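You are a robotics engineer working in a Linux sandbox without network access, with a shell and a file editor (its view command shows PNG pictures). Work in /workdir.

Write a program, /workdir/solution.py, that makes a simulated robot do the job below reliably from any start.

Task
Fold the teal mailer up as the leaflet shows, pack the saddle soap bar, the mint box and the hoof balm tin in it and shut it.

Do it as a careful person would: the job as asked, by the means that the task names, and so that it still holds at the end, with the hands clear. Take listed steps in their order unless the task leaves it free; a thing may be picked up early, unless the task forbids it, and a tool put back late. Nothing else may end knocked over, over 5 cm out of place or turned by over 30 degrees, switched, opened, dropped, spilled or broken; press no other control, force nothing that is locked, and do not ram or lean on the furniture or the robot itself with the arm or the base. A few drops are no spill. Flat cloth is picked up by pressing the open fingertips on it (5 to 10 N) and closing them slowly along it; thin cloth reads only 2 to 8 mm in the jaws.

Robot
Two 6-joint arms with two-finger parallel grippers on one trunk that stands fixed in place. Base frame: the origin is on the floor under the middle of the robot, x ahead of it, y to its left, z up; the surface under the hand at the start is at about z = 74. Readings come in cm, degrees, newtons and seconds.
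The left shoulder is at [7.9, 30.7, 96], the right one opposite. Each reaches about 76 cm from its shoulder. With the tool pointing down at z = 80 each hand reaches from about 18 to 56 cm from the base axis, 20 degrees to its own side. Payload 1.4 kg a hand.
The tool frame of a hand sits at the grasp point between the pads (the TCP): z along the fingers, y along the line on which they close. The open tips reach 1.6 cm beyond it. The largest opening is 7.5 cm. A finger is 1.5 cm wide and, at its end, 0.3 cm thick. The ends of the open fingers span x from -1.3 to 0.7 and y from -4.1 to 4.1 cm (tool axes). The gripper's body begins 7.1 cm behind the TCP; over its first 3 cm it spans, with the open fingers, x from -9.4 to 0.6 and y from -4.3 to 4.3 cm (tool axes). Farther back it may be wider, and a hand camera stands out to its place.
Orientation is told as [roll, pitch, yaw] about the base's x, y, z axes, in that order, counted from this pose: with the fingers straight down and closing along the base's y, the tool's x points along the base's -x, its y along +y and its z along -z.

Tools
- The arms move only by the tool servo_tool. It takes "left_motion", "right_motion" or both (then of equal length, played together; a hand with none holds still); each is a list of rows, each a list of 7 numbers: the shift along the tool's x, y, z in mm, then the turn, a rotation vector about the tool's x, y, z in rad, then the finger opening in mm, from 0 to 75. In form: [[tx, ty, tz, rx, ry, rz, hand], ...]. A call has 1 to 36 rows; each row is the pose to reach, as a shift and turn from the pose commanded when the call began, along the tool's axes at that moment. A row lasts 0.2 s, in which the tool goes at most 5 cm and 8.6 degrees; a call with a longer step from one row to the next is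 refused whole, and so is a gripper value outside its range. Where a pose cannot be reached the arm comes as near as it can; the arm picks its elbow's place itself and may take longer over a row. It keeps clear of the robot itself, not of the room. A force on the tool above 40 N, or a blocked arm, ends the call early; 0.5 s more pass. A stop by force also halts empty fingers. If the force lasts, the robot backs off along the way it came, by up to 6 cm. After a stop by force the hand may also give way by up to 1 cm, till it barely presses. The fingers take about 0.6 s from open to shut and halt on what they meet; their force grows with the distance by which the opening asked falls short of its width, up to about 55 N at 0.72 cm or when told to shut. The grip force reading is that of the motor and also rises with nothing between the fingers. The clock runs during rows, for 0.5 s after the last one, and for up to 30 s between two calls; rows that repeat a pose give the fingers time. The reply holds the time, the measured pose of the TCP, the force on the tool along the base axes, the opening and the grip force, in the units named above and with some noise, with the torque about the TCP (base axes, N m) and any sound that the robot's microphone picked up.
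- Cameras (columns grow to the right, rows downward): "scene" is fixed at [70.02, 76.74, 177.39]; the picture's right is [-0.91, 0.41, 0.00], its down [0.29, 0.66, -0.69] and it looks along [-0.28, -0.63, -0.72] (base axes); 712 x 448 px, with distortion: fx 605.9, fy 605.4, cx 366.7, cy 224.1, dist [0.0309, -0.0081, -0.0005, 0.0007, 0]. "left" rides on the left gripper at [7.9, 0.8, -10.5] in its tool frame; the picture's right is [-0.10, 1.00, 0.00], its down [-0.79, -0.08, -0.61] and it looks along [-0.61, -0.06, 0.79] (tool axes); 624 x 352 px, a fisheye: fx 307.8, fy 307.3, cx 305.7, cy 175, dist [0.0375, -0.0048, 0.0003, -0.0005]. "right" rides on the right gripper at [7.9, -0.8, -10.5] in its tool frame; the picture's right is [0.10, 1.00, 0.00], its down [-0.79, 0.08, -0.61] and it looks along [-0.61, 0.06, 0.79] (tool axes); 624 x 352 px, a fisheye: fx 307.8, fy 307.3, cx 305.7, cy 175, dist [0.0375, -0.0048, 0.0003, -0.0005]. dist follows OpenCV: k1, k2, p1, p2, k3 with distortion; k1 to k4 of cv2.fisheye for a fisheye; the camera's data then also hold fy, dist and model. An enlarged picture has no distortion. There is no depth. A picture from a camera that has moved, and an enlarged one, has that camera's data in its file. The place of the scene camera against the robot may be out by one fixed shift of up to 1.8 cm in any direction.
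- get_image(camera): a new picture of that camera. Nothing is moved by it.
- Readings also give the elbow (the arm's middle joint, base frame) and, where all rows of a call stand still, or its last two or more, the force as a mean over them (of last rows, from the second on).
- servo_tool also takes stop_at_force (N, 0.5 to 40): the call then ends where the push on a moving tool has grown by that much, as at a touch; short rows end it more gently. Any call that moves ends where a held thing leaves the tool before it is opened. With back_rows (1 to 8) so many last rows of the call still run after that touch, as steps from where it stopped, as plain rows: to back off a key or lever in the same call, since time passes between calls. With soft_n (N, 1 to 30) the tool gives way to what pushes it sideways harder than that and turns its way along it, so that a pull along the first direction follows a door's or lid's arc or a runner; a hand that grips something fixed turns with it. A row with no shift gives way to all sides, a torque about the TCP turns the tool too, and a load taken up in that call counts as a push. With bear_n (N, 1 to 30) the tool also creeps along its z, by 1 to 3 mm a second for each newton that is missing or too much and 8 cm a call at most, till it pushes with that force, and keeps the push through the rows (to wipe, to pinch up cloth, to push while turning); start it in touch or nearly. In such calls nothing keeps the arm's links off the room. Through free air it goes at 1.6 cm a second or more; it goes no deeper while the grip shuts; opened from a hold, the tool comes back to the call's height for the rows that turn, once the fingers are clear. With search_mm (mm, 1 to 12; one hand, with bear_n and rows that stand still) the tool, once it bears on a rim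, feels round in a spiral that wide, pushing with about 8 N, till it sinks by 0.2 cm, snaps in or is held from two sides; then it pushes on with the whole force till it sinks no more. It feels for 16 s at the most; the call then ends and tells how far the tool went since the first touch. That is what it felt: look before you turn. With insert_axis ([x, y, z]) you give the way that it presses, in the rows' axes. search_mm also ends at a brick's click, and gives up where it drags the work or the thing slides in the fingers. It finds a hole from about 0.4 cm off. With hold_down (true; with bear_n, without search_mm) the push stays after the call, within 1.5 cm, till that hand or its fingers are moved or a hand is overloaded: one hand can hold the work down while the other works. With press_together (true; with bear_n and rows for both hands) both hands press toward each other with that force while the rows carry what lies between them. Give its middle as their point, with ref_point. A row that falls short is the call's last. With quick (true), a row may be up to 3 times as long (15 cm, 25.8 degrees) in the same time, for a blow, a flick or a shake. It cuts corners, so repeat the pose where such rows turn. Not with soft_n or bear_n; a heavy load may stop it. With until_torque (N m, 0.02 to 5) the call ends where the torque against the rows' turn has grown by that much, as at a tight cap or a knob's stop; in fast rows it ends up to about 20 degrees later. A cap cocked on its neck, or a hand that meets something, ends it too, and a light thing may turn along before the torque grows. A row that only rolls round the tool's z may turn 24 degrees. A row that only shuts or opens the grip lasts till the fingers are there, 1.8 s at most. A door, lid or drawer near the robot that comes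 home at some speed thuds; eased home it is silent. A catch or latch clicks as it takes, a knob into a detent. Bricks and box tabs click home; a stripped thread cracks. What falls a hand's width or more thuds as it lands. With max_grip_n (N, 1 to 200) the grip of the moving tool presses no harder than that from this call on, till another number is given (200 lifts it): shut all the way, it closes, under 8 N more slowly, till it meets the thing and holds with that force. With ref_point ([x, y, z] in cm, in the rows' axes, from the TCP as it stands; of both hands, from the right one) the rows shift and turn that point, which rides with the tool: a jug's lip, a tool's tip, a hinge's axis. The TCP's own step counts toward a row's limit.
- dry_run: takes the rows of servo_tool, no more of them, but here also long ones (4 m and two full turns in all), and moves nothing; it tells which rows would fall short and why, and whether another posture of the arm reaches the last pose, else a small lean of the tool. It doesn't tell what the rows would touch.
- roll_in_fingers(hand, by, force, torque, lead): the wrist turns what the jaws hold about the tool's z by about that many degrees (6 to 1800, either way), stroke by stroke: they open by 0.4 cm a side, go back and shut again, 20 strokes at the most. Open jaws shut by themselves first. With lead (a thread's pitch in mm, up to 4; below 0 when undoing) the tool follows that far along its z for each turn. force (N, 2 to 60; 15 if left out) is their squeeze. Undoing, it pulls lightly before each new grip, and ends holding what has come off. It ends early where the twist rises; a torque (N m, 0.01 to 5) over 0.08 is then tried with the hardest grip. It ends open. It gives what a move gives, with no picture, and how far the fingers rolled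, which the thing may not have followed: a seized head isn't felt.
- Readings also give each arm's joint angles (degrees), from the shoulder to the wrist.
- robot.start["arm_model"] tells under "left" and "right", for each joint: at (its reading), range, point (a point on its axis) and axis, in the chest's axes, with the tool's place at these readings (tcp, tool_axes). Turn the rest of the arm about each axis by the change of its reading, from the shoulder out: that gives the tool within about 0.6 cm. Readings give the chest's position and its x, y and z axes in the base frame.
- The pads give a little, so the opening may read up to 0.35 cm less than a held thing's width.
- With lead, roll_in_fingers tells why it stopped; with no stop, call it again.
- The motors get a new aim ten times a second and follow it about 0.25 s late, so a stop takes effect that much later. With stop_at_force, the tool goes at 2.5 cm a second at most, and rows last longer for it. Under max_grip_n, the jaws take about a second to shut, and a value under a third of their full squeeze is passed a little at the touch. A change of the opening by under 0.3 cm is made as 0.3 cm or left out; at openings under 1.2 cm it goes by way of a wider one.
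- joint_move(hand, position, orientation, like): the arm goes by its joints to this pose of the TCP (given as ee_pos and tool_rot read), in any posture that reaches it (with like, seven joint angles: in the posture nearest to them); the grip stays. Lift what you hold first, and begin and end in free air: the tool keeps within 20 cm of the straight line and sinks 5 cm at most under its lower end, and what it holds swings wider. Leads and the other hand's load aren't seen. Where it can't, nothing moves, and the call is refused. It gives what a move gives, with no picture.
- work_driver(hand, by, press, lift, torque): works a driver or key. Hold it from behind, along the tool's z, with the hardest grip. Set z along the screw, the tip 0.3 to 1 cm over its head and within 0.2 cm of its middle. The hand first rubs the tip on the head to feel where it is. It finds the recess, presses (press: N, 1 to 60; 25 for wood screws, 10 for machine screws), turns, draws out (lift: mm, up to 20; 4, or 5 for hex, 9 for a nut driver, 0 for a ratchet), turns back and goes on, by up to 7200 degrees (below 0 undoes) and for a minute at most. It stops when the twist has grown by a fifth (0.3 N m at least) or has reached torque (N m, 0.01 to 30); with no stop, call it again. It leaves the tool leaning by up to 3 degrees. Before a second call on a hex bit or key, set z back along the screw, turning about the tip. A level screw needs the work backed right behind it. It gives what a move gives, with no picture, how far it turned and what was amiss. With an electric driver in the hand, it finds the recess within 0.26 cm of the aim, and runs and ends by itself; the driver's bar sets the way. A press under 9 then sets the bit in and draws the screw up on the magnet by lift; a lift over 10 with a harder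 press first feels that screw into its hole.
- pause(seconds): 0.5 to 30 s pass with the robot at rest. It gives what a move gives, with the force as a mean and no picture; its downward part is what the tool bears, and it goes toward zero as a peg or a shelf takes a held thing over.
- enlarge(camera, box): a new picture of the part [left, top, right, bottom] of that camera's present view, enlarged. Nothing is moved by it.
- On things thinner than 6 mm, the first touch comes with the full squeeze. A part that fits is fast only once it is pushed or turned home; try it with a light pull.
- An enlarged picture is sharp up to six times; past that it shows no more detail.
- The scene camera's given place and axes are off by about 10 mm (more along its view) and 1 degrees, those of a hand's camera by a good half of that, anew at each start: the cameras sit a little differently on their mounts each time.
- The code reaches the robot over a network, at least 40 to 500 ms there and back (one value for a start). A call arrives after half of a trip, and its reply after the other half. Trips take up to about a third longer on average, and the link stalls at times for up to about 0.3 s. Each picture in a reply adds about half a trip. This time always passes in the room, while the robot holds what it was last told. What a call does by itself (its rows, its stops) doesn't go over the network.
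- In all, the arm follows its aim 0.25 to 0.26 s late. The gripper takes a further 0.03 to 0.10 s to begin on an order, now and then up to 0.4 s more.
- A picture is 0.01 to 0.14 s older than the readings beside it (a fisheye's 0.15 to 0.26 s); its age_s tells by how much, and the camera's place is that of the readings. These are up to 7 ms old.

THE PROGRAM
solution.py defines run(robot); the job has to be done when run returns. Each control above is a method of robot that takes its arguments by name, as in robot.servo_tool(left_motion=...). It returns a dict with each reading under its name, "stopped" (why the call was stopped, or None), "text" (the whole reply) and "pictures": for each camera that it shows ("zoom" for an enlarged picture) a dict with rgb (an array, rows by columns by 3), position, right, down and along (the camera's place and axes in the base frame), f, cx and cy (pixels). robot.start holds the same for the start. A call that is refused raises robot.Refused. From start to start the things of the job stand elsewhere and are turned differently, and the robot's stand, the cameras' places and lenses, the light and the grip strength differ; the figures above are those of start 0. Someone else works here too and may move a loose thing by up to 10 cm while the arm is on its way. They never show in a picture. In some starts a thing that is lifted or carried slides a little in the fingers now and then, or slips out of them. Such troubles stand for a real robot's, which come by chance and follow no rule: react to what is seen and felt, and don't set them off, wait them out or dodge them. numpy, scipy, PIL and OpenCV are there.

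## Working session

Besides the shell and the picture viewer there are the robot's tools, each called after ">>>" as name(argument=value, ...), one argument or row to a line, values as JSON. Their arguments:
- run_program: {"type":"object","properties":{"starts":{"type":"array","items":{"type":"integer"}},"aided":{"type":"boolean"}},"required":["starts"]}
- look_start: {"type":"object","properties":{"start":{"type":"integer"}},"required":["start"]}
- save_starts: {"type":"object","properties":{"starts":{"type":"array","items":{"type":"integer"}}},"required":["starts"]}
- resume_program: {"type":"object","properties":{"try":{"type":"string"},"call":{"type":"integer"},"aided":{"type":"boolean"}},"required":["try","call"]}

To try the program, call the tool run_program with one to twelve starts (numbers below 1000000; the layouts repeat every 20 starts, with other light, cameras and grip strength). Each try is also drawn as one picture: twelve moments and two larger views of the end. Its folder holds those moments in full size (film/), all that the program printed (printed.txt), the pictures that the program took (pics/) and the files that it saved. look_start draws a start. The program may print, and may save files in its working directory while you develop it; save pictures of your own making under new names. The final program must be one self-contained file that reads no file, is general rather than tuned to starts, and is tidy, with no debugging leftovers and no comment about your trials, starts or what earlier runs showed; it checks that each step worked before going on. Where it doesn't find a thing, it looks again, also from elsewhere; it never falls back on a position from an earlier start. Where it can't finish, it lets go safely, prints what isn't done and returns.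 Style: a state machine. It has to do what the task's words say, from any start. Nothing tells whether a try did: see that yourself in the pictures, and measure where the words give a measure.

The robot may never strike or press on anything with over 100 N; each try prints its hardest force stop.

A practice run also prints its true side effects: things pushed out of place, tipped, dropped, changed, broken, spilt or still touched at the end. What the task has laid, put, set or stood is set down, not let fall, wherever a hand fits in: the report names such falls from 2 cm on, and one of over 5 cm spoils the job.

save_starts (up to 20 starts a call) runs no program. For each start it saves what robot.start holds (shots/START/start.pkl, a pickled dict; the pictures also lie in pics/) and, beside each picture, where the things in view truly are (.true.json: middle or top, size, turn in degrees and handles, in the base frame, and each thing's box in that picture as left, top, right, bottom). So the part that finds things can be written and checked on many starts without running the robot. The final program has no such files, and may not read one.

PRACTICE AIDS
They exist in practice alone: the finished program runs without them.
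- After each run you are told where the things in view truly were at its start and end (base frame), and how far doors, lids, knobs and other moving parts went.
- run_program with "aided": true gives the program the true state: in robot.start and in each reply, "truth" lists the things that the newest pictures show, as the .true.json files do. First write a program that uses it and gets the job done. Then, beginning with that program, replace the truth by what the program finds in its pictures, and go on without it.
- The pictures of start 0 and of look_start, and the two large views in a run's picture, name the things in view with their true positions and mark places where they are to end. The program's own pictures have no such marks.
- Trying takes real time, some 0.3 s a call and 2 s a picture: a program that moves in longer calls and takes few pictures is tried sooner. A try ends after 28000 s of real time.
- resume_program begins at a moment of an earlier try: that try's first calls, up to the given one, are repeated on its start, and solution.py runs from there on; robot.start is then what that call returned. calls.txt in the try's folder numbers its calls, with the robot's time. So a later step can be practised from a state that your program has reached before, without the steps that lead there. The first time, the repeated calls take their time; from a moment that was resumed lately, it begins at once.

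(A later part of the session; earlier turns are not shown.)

View /workdir/view/a.png

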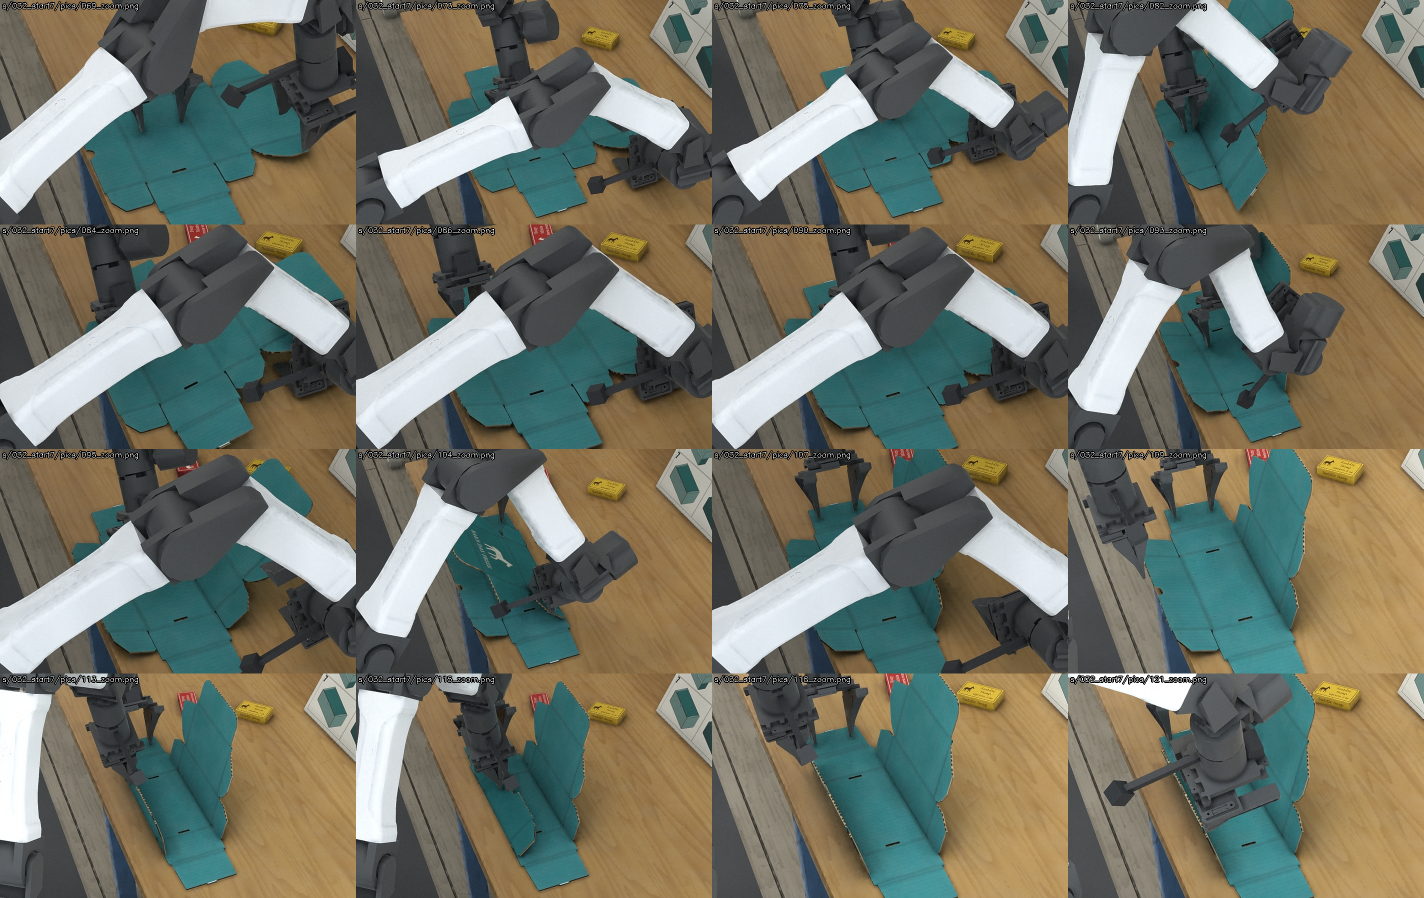

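```bash
cd /workdir; ls; ls src dev; wc -l src/*.py
```

```text
dev
pics
runs
shots
solution.py
src
start0
view
dev:
build.py
dry.py
e1.py
e2.py
e3.py
e4.py
e5.py
e6.py
e7.py
e8.py
e9.py
f1.py
f2.py
g1.py
g10.py
g11.py
g2.py
g3.py
g4.py
g5.py
g6.py
g7.py
g8.py
g9.py
hooks.py
kin0.py
lab.py
last.sh
lib0.py
montage.py
reach.py
rect.py
rig1.py
rig2.py
vis0.py
x0.py
x1.py

src:
a_base.py
b_model.py
c_rig.py
d_moves.py
  163 src/a_base.py
  274 src/b_model.py
  123 src/c_rig.py
  162 src/d_moves.py
  722 total
```

```bash
cd /workdir; cat src/a_base.py src/c_rig.py
```

```text
"""Folds the teal mailer, packs the soap, the mint box and the tin in it and shuts it.

Lengths are in cm, angles in degrees, forces in N. The mailer's frame has its origin on the table
under the middle of the base, X to the right, Y toward the lid and Z up.
"""
from collections import namedtuple

import cv2
import numpy as np
from scipy.optimize import least_squares
from scipy.spatial.transform import Rotation

TABLE = 74.0
HANDS = ('left', 'right')
SIDE = {'left': -1, 'right': 1}
OTHER = {'left': 'right', 'right': 'left'}
EX, EY, EZ = np.eye(3)


class Setback(Exception):
    """A step did not work out; it may be tried again after a new look."""


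# ---------------------------------------------------------------- geometry

def vec(*values):
    return np.array(values, float)


def unit(v):
    return np.asarray(v, float) / (np.linalg.norm(v, axis=-1, keepdims=True) + 1e-12)


def sind(angle):
    return np.sin(np.radians(angle))


def cosd(angle):
    return np.cos(np.radians(angle))


def wrap(angle, period=360):
    return (angle + period / 2) % period - period / 2


def rotvec(v):
    return Rotation.from_rotvec(v, degrees=True).as_matrix()


def logrot(R):
    return Rotation.from_matrix(R).as_rotvec(degrees=True)


def rot(axis, angle):
    return rotvec(np.multiply.outer(angle, axis))


DOWN = np.diag([-1.0, 1.0, -1.0])


def tool(yaw=0.0, lean=(0.0, 0.0)):
    """Attitude in the mailer's frame. At yaw 0 the camera is at the front and the fingers close
    along X; lean tells by how many degrees the tips then point toward X and Y."""
    return rotvec([lean[1], -lean[0], 0]) @ rot(EZ, yaw + 90) @ DOWN


# ---------------------------------------------------------------- arms

JOINT_LOW = vec(-148, -88, 2, -88, 2, -118)
JOINT_HIGH = vec(173, 118, 175, 88, 178, 118)
STIFFNESS = np.radians(vec(80, 80, 80, 10, 10, 10))     # N m per degree
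DEAD_BAND = vec(0.38, 1.15, 0.87, 0.85, 0.9, 0.9)       # by so much friction holds a joint back
DROOP = vec(0, 0.1, 0.14, 0.1, 0, 0)
BACKLASH = vec(0.2, 0.12, 0.06, 0.1, 0.1, 0.08)
UPPER_ARM, FOREARM, WRIST_LINK, HAND_LINK = 26.4, vec(24.5, 0, 6), 7.4, vec(4.4, 0, 16.63)
LINK_MASSES = vec(1.3, 1.0, 0.45, 0.4, 0.6)
FLANGE = np.array([[0, 0, 1.0], [0, 1, 0], [-1, 0, 0]])
TIP = vec(0, 0, 1.6)

Chain = namedtuple('Chain', 'tcp R origins axes')


def arm_base(side):
    return vec(6, -30 * side, 96)


def forward(side, q):
    """The tool's pose and each joint's origin and axis for angles q (..., 6)."""
    q1, q2, q3, q4, q5, q6 = np.moveaxis(np.asarray(q, float), -1, 0)
    R1 = rot(EZ, side * q1)
    R3 = R1 @ rot(EY, q2 + q3 - 90)
    R4 = R3 @ rot(EY, q4)
    R5 = R4 @ rot(EZ, -side * (q5 - 90))
    R = R5 @ rot(EX, side * q6) @ FLANGE
    shoulder = arm_base(side) + 2 * R1[..., 0]
    elbow = shoulder + UPPER_ARM * (R1 @ rot(EY, q2))[..., 2]
    knuckle = elbow + R3 @ FOREARM
    wrist = knuckle + WRIST_LINK * R4[..., 0]
    origins = [shoulder - 2 * R1[..., 0], shoulder, elbow, knuckle, wrist, wrist]
    axes = [side * R1[..., 2], R1[..., 1], R1[..., 1], R1[..., 1], -side * R4[..., 2], side * R5[..., 0]]
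    return Chain(wrist + R @ HAND_LINK, R, np.stack(origins, -2), np.stack(axes, -2))


def inverse(side, tcp, R):
    """Joint angles for a pose of the tool, and their least distance from a limit (below 0: out of reach)."""
    wrist = tcp - R @ HAND_LINK - arm_base(side)
    swing = np.degrees(np.arctan2(wrist[1], wrist[0]))
    pitch, yaw, roll = Rotation.from_matrix(rot(EZ, -swing) @ R @ FLANGE.T).as_euler('YZX', degrees=True)
    out = np.hypot(*wrist[:2]) - 2 - WRIST_LINK * cosd(pitch)
    up = wrist[2] + WRIST_LINK * sind(pitch)
    span, fore = np.hypot(out, up), np.linalg.norm(FOREARM)

    def corner(a, b, c):
        return np.degrees(np.arccos(np.clip((a * a + b * b - c * c) / (2 * a * b), -1, 1)))

    q2 = 90 - np.degrees(np.arctan2(up, out)) - corner(UPPER_ARM, span, fore)
    q3 = 180 - corner(UPPER_ARM, fore, span) + np.degrees(np.arctan2(FOREARM[2], FOREARM[0]))
    q = vec(side * swing, q2, q3, pitch - q2 - q3 + 90, 90 - side * yaw, side * roll)
    return q, min((q - JOINT_LOW).min(), (JOINT_HIGH - q).min(), 4 * (UPPER_ARM + fore - span - 0.5))


def joint_torques(chain, point, force):
    """N m at each joint for a force at a point."""
    return (chain.axes * np.cross(point - chain.origins, force)).sum(-1) / 100


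def weight_torques(chain):
    _, shoulder, elbow, knuckle, wrist, _ = chain.origins
    centres = [(shoulder + elbow) / 2, (elbow + knuckle) / 2, knuckle, wrist, wrist + 8 * chain.R[:, 2]]
    return sum(joint_torques(chain, centre, -9.81 * mass * EZ) * (np.arange(6) <= last)
               for centre, mass, last in zip(centres, LINK_MASSES, (1, 2, 2, 3, 5)))


class Arm:
    """What lies between an arm's readings and its true pose: joint offsets, sag and the camera's seat."""

    PRIOR = np.r_[np.zeros(6), 0, 0.1, 0.3, 0.3, 0.3, 0, np.zeros(6)]
    SPREAD = np.r_[1, 1, 1.5, 3, 3, 3, 1e-3, 0.15, 0.3, 0.5, 0.5, 1e-3, 0.4, 0.4, 0.4, 0.7, 0.7, 0.7]

    def __init__(self, hand, start):
        self.side = SIDE[hand]
        self.errors = self.PRIOR.copy()
        chain, picture = forward(self.side, read_joints(start, hand)), start['pictures'][hand]
        self.seat = chain.R.T @ (picture['position'] - chain.tcp), chain.R.T @ picture_axes(picture)

    def deviation(self, q, lead):
        sag = self.errors[6:12] * weight_torques(forward(self.side, q))
        return self.errors[:6] + sag - BACKLASH * lead / DEAD_BAND

    def camera(self, q_true):
        chain = forward(self.side, q_true)
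        position, axes = self.seat[0] + self.errors[12:15], self.seat[1] @ rotvec(self.errors[15:])
        return chain.tcp + chain.R @ position, chain.R @ axes


def read_joints(reply, hand):
    return np.array(reply[hand + '_joint angles'], float)[[0, 1, 3, 4, 5, 6]]


def picture_axes(picture):
    return Rotation.from_matrix(np.stack([picture[k] for k in ('right', 'down', 'along')], 1)).as_matrix()




# ---------------------------------------------------------------- motion

Pose = namedtuple('Pose', 'tip R gap push at', defaults=(0.0, np.zeros(3), TIP))
Pose.__doc__ = """Place of the point between the fingertips, attitude, opening, and the push on the work
with the point of the tool where it acts."""

ROW_SHIFT, ROW_TURN, ROWS_IN_CALL = 4.8, 8.2, 36


def between(a, b, part):
    R = rotvec(part * logrot(b.R @ a.R.T)) @ a.R
    return Pose(a.tip + part * (b.tip - a.tip), R, *(x + part * (y - x) for x, y in zip(a[2:], b[2:])))


def turn_between(a, b):
    return np.linalg.norm(logrot(a @ b.T))


class Hand(Arm):
    """Turns wanted poses and pushes into aims for the soft, sticky joints."""

    def __init__(self, hand, start):
        super().__init__(hand, start)
        self.name = hand
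        self.take_over(start, min(start[hand + '_finger_gap'], 7.5))

    def take_over(self, reply, gap):
        """Goes on from where the arm is read to be, as at the start and after a stop."""
        R = Rotation.from_euler('xyz', reply[self.name + '_tool_rot'], degrees=True).as_matrix() @ DOWN
        self.aim, self.lead = (vec(*reply[self.name + '_ee_pos']), R), np.zeros(6)
        self.pose = self.measured(reply)._replace(gap=gap)
        self.q = self.joints(self.pose)[0]

    def measured(self, reply):
        q = read_joints(reply, self.name)
        chain = forward(self.side, q + self.deviation(q, self.lead))
        return Pose(chain.tcp + chain.R @ TIP, chain.R, reply[self.name + '_finger_gap'])

    def joints(self, pose):
        return inverse(self.side, pose.tip - pose.R @ TIP, pose.R)

    def reaches(self, *poses, margin=6):
        return all(self.joints(pose)[1] >= margin for pose in poses)

    def aim_at(self, pose):
        q = self.joints(pose)[0]
        self.lead = np.clip(self.lead + 6 * (q - self.q), -DEAD_BAND, DEAD_BAND)
        self.q, self.pose = q, pose
        chain = forward(self.side, q)
        give = joint_torques(chain, chain.tcp + chain.R @ pose.at, pose.push) / STIFFNESS
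        return np.clip(q - self.deviation(q, self.lead) + self.lead - DROOP + give, JOINT_LOW, JOINT_HIGH)

    def row(self, tcp, R, gap):
        start, axes = self.aim
        return [*map(float, np.r_[10 * axes.T @ (tcp - start), np.radians(logrot(axes.T @ R))]),
                float(np.clip(10 * gap, 0, 75))]


class Rig:
    """Both arms and their cameras."""

    def __init__(self, robot):
        self.robot, self.reply = robot, robot.start
        self.hands = {hand: Hand(hand, robot.start) for hand in HANDS}
        self.sounds = []

    def move(self, paths, speed=2.5, turn=5.0, rest=0, **options):
        """Takes each hand through its poses, in straight lines and in step with the other hand.
        speed and turn are per row of 0.2 s; rest rows at the end let the arm catch up."""
        legs = max(map(len, paths.values()))
        paths = {hand: [self.hands[hand].pose, *path] + path[-1:] * (legs - len(path)) for hand, path in paths.items()}
        steps = {hand: [] for hand in paths}
        for leg in range(legs):
            ends = {hand: path[leg:leg + 2] for hand, path in paths.items()}
            count = int(np.ceil(max(max(np.linalg.norm(b.tip - a.tip) / speed, turn_between(a.R, b.R) / turn,
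                                        np.linalg.norm(b.push - a.push) / 2.5, abs(b.gap - a.gap) / speed / 2, 0.5)
                                    for a, b in ends.values())))
            for hand, (a, b) in ends.items():
                steps[hand] += [between(a, b, (i + 1) / count) for i in range(count)]
        self.play({hand: poses + poses[-1:] * rest for hand, poses in steps.items()}, **options)

    def play(self, steps, **options):
        if not all(self.hands[hand].reaches(*poses, margin=-1) for hand, poses in steps.items()):
            raise Setback('a pose is out of reach')
        rows, last = [], {hand: self.hands[hand].aim for hand in steps}
        for poses in zip(*steps.values()):
            aims = {hand: forward(SIDE[hand], self.hands[hand].aim_at(pose))[:2] for hand, pose in zip(steps, poses)}
            count = 1 + int(max(max(np.linalg.norm(tcp - last[hand][0]) / ROW_SHIFT,
                                    turn_between(R, last[hand][1]) / ROW_TURN) for hand, (tcp, R) in aims.items()))
            rows += [{hand: between(Pose(*last[hand], pose.gap), Pose(*aims[hand], pose.gap), (i + 1) / count)[:3]
                      for hand, pose in zip(steps, poses)} for i in range(count)]
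            last = aims
        for first in range(0, len(rows), ROWS_IN_CALL):
            self.send(rows[first:first + ROWS_IN_CALL], options)

    def send(self, rows, options):
        motions = {hand + '_motion': [self.hands[hand].row(*row[hand]) for row in rows] for hand in rows[0]}
        self.note(self.robot.servo_tool(**motions, **options))
        for hand, (tcp, R, gap) in rows[-1].items():
            self.hands[hand].aim = tcp, R
            if self.reply['stopped']:
                self.hands[hand].take_over(self.reply, gap)
        if self.reply['stopped']:
            raise Setback(self.reply['stopped'])

    def note(self, reply):
        self.reply = reply
        self.sounds += [line for line in reply['text'].splitlines() if 'click' in line.lower()]

    def wait(self, seconds=0.5):
        self.note(self.robot.pause(seconds=seconds))

    def at(self, hand):
        return self.hands[hand].measured(self.reply)

    def view(self, hand, picture=None):
        picture = picture or self.robot.get_image(camera=hand)['pictures'][hand]
        arm = self.hands[hand]
        R = picture_axes(picture) @ arm.seat[1].T
        q = inverse(arm.side, picture['position'] - R @ arm.seat[0], R)[0]
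        return View(hand, picture, q, arm.lead, arm.camera(q + arm.deviation(q, arm.lead)))
```

```bash
cd /workdir; cat src/b_model.py
```

```text
# ---------------------------------------------------------------- the mailer

CARD = 0.27
HALF_WIDTH, HALF_DEPTH, HEIGHT = 9.33, 5.15, 6.3
EAR_HINGE, EAR_END = 8.99, 13.58
WING_HINGE, WING_END = 8.21, 13.5
FRONT_END, LID_HINGE, TUCK_HINGE, TUCK_END = 11.39, 11.44, 21.48, 27.12
TOP_HINGE, INNER_HINGE, INNER_END = 15.63, 16.3, 22.23

Panel = namedtuple('Panel', 'parent pivot axis outline')


def mailer_panels():
    """The blank's panels, parents first, with their outlines as they lie flat."""
    panels = {}

    def add(name, parent, pivot, axis, outline):
        panels[name] = Panel(parent, vec(*pivot, CARD / 2), vec(*axis, 0), np.array(outline, float))

    def both(half):
        return half + [(-x, y) for x, y in half[::-1]]

    add('base', None, (0, 0), (1, 0), both([(HALF_WIDTH, -HALF_DEPTH), (HALF_WIDTH, HALF_DEPTH)]))
    add('front', 'base', (0, -HALF_DEPTH), (-1, 0),
        both([(0.3, -10.34), (0.8, -10.6), (1.12, -FRONT_END), (EAR_HINGE, -FRONT_END), (EAR_HINGE, -HALF_DEPTH)]))
    add('back', 'base', (0, HALF_DEPTH), (1, 0), both([(EAR_HINGE, HALF_DEPTH), (EAR_HINGE, LID_HINGE)]))
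    add('lid', 'back', (0, LID_HINGE), (1, 0), both([(WING_HINGE, LID_HINGE), (WING_HINGE, TUCK_HINGE)]))
    add('tuck', 'lid', (0, TUCK_HINGE), (1, 0),
        both([(7.68, TUCK_HINGE), (7.68, 24.9), (7.52, 25.75), (7.0, 26.52), (6.28, 26.98), (5.5, TUCK_END)]))
    ear = [(EAR_HINGE, 5.5), (13.2, 5.5), (EAR_END, 5.88), (EAR_END, 9.62), (11.15, 11.04), (EAR_HINGE, 11.18)]
    flaps = [
        ('front ear', 'front', EAR_HINGE, [(x, -y) for x, y in ear[::-1]]),
        ('back ear', 'back', EAR_HINGE, ear),
        ('wing', 'lid', WING_HINGE, [(WING_HINGE, 11.78), (9.43, 12.02), (10.68, 12.72), (11.78, 13.7),
                                     (12.8, 14.95), (WING_END, 16), (WING_END, 18.8), (WING_HINGE, 20.78)]),
        ('outer', 'base', HALF_WIDTH, [(HALF_WIDTH, -HALF_DEPTH), (9.8, -5.28), (TOP_HINGE, -5.28),
                                       (TOP_HINGE, 5.28), (9.8, 5.28), (HALF_WIDTH, HALF_DEPTH)]),
        ('top', '{} outer', TOP_HINGE, [(TOP_HINGE, -4.86), (INNER_HINGE, -4.83),
                                        (INNER_HINGE, 4.83), (TOP_HINGE, 4.86)]),
        ('inner', '{} top', INNER_HINGE, [(INNER_HINGE, -4.83), (INNER_END, -4.5),
                                          (INNER_END, 4.5), (INNER_HINGE, 4.83)])]
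    for hand, side in SIDE.items():
        for name, parent, hinge, outline in flaps:
            add(f'{hand} {name}', parent.format(hand), (side * hinge, 0), (0, -side),
                [(side * x, y) for x, y in outline[::side]])
    return panels


PANELS = mailer_panels()
NAMES = list(PANELS)
CHART_SCALE, CHART_HALF = 40, 30


def panel_chart():
    """A raster of the flat blank that holds each panel's number, and -1 beside the card."""
    chart = np.full((2 * CHART_HALF * CHART_SCALE,) * 2, -1, np.int16)
    for number, panel in reversed(list(enumerate(PANELS.values()))):
        cv2.fillPoly(chart, [np.round((panel.outline + CHART_HALF) * CHART_SCALE).astype(np.int32)], number)
    return chart


CHART = panel_chart()


def panel_at(points):
    cell = np.clip((points[..., :2] + CHART_HALF) * CHART_SCALE + 0.5, 0, len(CHART) - 1).astype(int)
    return CHART[cell[..., 1], cell[..., 0]]


def rim_samples(step=0.45):
    """Points on both faces along all panels' rims: panel number, place on the flat blank, direction."""
    rows = []
    for number, panel in enumerate(PANELS.values()):
        for a, b in zip(panel.outline, np.roll(panel.outline, -1, 0)):
            count = int(np.linalg.norm(b - a) / step)
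            rows += [(number, *(a + (b - a) * (i + 0.5) / count), z, *unit(b - a), 0)
                     for i in range(count) for z in (0, CARD)]
    rows = np.array(rows)
    rows = rows[(np.abs(rows[:, 1]) < INNER_END - 0.1) | (np.abs(rows[:, 2]) > 1.3)]      # the tabs are white
    return rows[:, 0].astype(int), rows[:, 1:4], rows[:, 4:]


RIM_PANEL, RIM_POINT, RIM_DIRECTION = rim_samples()


class Mailer:
    """The mailer's place on the table (x, y, yaw) and the angle of each crease."""

    def __init__(self, values):
        self.values = {**dict.fromkeys(NAMES[1:], 0.0), **values}
        self.R, self.origin = rot(EZ, self['yaw']), vec(self['x'], self['y'], TABLE)
        frames = {}
        for name, panel in PANELS.items():
            R, t = frames.get(panel.parent, (self.R, self.origin))
            fold = rot(panel.axis, self[name]) if panel.parent else np.eye(3)
            frames[name] = R @ fold, t + R @ (panel.pivot - fold @ panel.pivot)
        self.turns, self.shifts = (np.array(part) for part in zip(*frames.values()))

    def __getitem__(self, key):
        return self.values[key]

    def but(self, changes):
        return Mailer({**self.values, **changes})

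    def world(self, point):
        return self.origin + np.asarray(point, float) @ self.R.T

    def local(self, point):
        return (point - self.origin) @ self.R

    def place(self, numbers, points):
        """Where points of the flat blank, each on its panel, now are in the room."""
        return np.einsum('...ij,...j->...i', self.turns[numbers], points) + self.shifts[numbers]

    def cast(self, eye, rays):
        """For each ray: the distance to the card, and whether it meets a teal face there and not a cut edge."""
        eyes = np.einsum('pi,pij->pj', eye - self.shifts, self.turns)[:, None]
        rays = np.einsum('ni,pij->pnj', rays, self.turns)
        faces = (vec(0, CARD)[:, None, None] - eyes[..., 2]) / (rays[..., 2] + 1e-9)
        near, far = faces.min(0), faces.max(0)
        first, second = (panel_at(eyes + rays * t[..., None]) for t in (near, far))
        own = np.arange(len(NAMES))[:, None]
        distance = np.where(first == own, near, np.where(second == own, far, np.inf))
        distance[near <= 0] = np.inf
        hit, column = distance.argmin(0), np.arange(rays.shape[1])
        distance = distance[hit, column]
        return distance, np.isfinite(distance) & (first[hit, column] >= 0)


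# ---------------------------------------------------------------- pictures

class View:
    """A hand camera's picture with the camera's pose and the joint readings that go with it."""

    def __init__(self, hand, picture, q, lead, pose):
        self.hand, self.q, self.lead = hand, q, lead
        self.eye, self.axes = pose
        self.focal, self.centre = vec(picture['f'], picture['fy']), vec(picture['cx'], picture['cy'])
        self.lens = np.r_[np.asarray(picture['dist'])[::-1], 1]
        self.rgb = np.asarray(picture['rgb'])
        colour = self.rgb.astype(np.float32)
        red, green, blue = np.moveaxis(colour, -1, 0)
        bright = colour.mean(-1)
        self.teal = ((green + blue) / 2 - red) / (bright + 20)
        grey = (np.ptp(cv2.blur(colour, (3, 3)), axis=-1) < 0.2 * bright + 8) & (bright < 130)
        robot = cv2.morphologyEx(grey.astype(np.uint8), cv2.MORPH_OPEN, np.ones((5, 5), np.uint8))
        self.hidden = cv2.dilate(robot, np.ones((7, 7), np.uint8)).astype(np.float32)

    def project(self, points, pose=None):
        eye, axes = pose or (self.eye, self.axes)
        p = (points - eye) @ axes
        off = np.linalg.norm(p[..., :2], axis=-1, keepdims=True) + 1e-9
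        angle = np.minimum(np.arctan2(off, p[..., 2:]), 1.6)
        return self.centre + self.focal * p[..., :2] / off * angle * np.polyval(self.lens, angle ** 2)

    def rays(self, pixels):
        p = (pixels - self.centre) / self.focal
        off = angle = np.linalg.norm(p, axis=-1, keepdims=True) + 1e-9
        for _ in range(5):
            angle = off / np.polyval(self.lens, np.minimum(angle, 1.6) ** 2)
        return np.concatenate([p / off * np.sin(angle), np.cos(angle)], -1) @ self.axes.T


def sample(image, pixels, outside=np.nan):
    pixels = np.ascontiguousarray(pixels, np.float32)
    return cv2.remap(image, pixels, None, cv2.INTER_LINEAR, borderMode=cv2.BORDER_CONSTANT, borderValue=outside)


Edges = namedtuple('Edges', 'index target normal offset found')


def match_edges(view, mailer, reach, chosen=None):
    """Where the teal ends in the picture, within reach pixels of each rim point that should show it."""
    index = np.arange(len(RIM_PANEL)) if chosen is None else np.flatnonzero(chosen)
    points = mailer.place(RIM_PANEL[index], RIM_POINT[index])
    pixels = view.project(points)
    along = view.project(mailer.place(RIM_PANEL[index], RIM_POINT[index] + 0.1 * RIM_DIRECTION[index])) - pixels
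    normal = unit(along)[:, ::-1] * [1, -1]
    sides = np.concatenate([pixels - 0.7 * normal, pixels + 0.7 * normal])
    distance, teal = (part.reshape(2, -1) for part in mailer.cast(view.eye, view.rays(sides)))
    keep = (teal[0] != teal[1]) & (distance.min(0) > np.linalg.norm(points - view.eye, axis=1) - 0.6)
    keep &= (sample(view.hidden, pixels[None], 1)[0] < 0.5) & (np.linalg.norm(along, axis=1) > 0.2)
    index, pixels, normal = index[keep], pixels[keep], (normal * np.where(teal[:1].T, 1, -1))[keep]
    if not len(index):
        return Edges(index, pixels, normal, np.zeros(0), np.zeros(0, bool))
    steps = np.arange(-reach - 2.5, reach + 2.6, 0.5)
    profile = np.nan_to_num(sample(view.teal, pixels[:, None] + normal[:, None] * steps[:, None]))
    drop = profile[:, :-4] - profile[:, 4:]
    score = np.where(profile[:, :-10] > 0.2, drop[:, 3:-3], 0) * (1 - 0.3 * np.abs(steps[5:-5]) / reach)
    best, row = score.argmax(1), np.arange(len(index))
    before, peak, after = (drop[row, best + k] for k in (2, 3, 4))
    offset = steps[5:-5][best] + 0.25 * np.clip((before - after) / np.minimum(before - 2 * peak + after, -1e-6), -2, 2)
    return Edges(index, pixels + normal * offset[:, None], normal, offset, score[row, best] > 0.1)


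def edge_errors(view, mailer, edges, pose=None):
    pixels = view.project(mailer.place(RIM_PANEL[edges.index], RIM_POINT[edges.index]), pose)
    return ((pixels - edges.target) * edges.normal).sum(1)[edges.found]


def robust_step(errors, x, spread, scale):
    """Two reweighted Gauss-Newton steps on errors(x), with x held near 0 by its spread; also x's information."""
    for _ in range(2):
        error = errors(x)
        jacobian = np.stack([(errors(x + step) - error) / 0.01 for step in 0.01 * np.eye(len(x))], 1)
        weighted = jacobian.T / (1 + (error / scale) ** 2) / (4 * scale) ** 2
        information = weighted @ jacobian
        x = x - np.linalg.solve(information + np.diag(spread ** -2.0), weighted @ error + x / spread ** 2)
    return x, information


def nudged(pose, x):
    return pose[0] + x[:3], rotvec(x[3:]) @ pose[1]


def fit_camera(view, mailer):
    """Moves the view's camera till the mailer fits its picture; gives the count of edge points that agree."""
    start, x = (view.eye, view.axes), np.zeros(6)
    for reach in (36, 28, 20, 14, 9, 5, 3, 2):
        edges = match_edges(view, mailer, reach)
        x, view.information = robust_step(lambda y: edge_errors(view, mailer, edges, nudged(start, y)),
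                                          x, vec(2, 2, 2, 5, 5, 5), max(reach / 4, 0.6))
        view.eye, view.axes = nudged(start, x)
    agree = (np.abs(edge_errors(view, mailer, edges)) < 1.2).sum()
    return agree if agree > 0.7 * len(edges.index) else 0


MAP_X, MAP_Y = np.arange(0, 90, 0.5), np.arange(-75, 75, 0.5)
MAP_POINTS = np.stack([*np.meshgrid(MAP_X, MAP_Y), np.full((len(MAP_Y), len(MAP_X)), TABLE)], -1)


def search_blank(views):
    """The flat blank's rough place, by sliding its shape over the pictures as laid on the table."""
    evidence = 0
    for view in views:
        pixels = view.project(MAP_POINTS)
        evidence = evidence + np.clip(5 * sample(view.teal, pixels, 0), -1, 1) * (sample(view.hidden, pixels, 1) < 0.5)
    evidence = np.pad(evidence.astype(np.float32), 60)
    grid = np.stack([*np.meshgrid(*[np.arange(-60, 61) * 0.5] * 2), np.zeros((121, 121))], -1)
    results = []
    for yaw in range(-180, 180, 4):
        shape = (panel_at(grid @ rot(EZ, yaw)) >= 0).astype(np.float32)
        scores = cv2.matchTemplate(evidence, 2 * shape - cv2.dilate(shape, np.ones((13, 13))), cv2.TM_CCORR)
        _, score, _, (column, row) = cv2.minMaxLoc(scores)
        results.append((score / shape.sum(), MAP_X[column], MAP_Y[row], yaw))
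    score, x, y, yaw = max(results)
    return Mailer({'x': x, 'y': y, 'yaw': yaw}) if score > 0.3 else None


def calibrate(arms, views, mailer):
    """Fits both arms' errors and the blank's place to views whose cameras were fitted to that blank.
    Gives the blank and each view's misfit; the views' cameras are moved along with the blank."""
    whiten = [np.linalg.cholesky(np.linalg.inv(np.linalg.inv(view.information + 1e-3 * np.eye(6))
                                               + np.diag(vec(0.05, 0.05, 0.05, 0.12, 0.12, 0.12) ** 2))).T
              for view in views]
    seen = [(mailer.local(view.eye), mailer.R.T @ view.axes) for view in views]

    def misfits(x):
        for arm, errors in zip(arms.values(), x[3:].reshape(2, -1)):
            arm.errors = Arm.PRIOR + errors * Arm.SPREAD
        origin, R, rows = vec(x[0], x[1], TABLE), rot(EZ, x[2]), []
        for view, (eye, axes), weight in zip(views, seen, whiten):
            arm = arms[view.hand]
            view.eye, view.axes = origin + R @ eye, R @ axes
            eye, axes = arm.camera(view.q + arm.deviation(view.q, view.lead))
            rows.append(weight @ np.r_[eye - view.eye, logrot(axes @ view.axes.T)])
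        return np.array(rows)

    first = np.r_[mailer['x'], mailer['y'], mailer['yaw'],
                  np.ravel([(arm.errors - Arm.PRIOR) / Arm.SPREAD for arm in arms.values()])]
    x = least_squares(lambda y: np.r_[misfits(y).ravel(), y[3:]], first, method='lm', ftol=1e-4).x
    return mailer.but({'x': x[0], 'y': x[1], 'yaw': x[2]}), np.sqrt((misfits(x) ** 2).mean(1))
```

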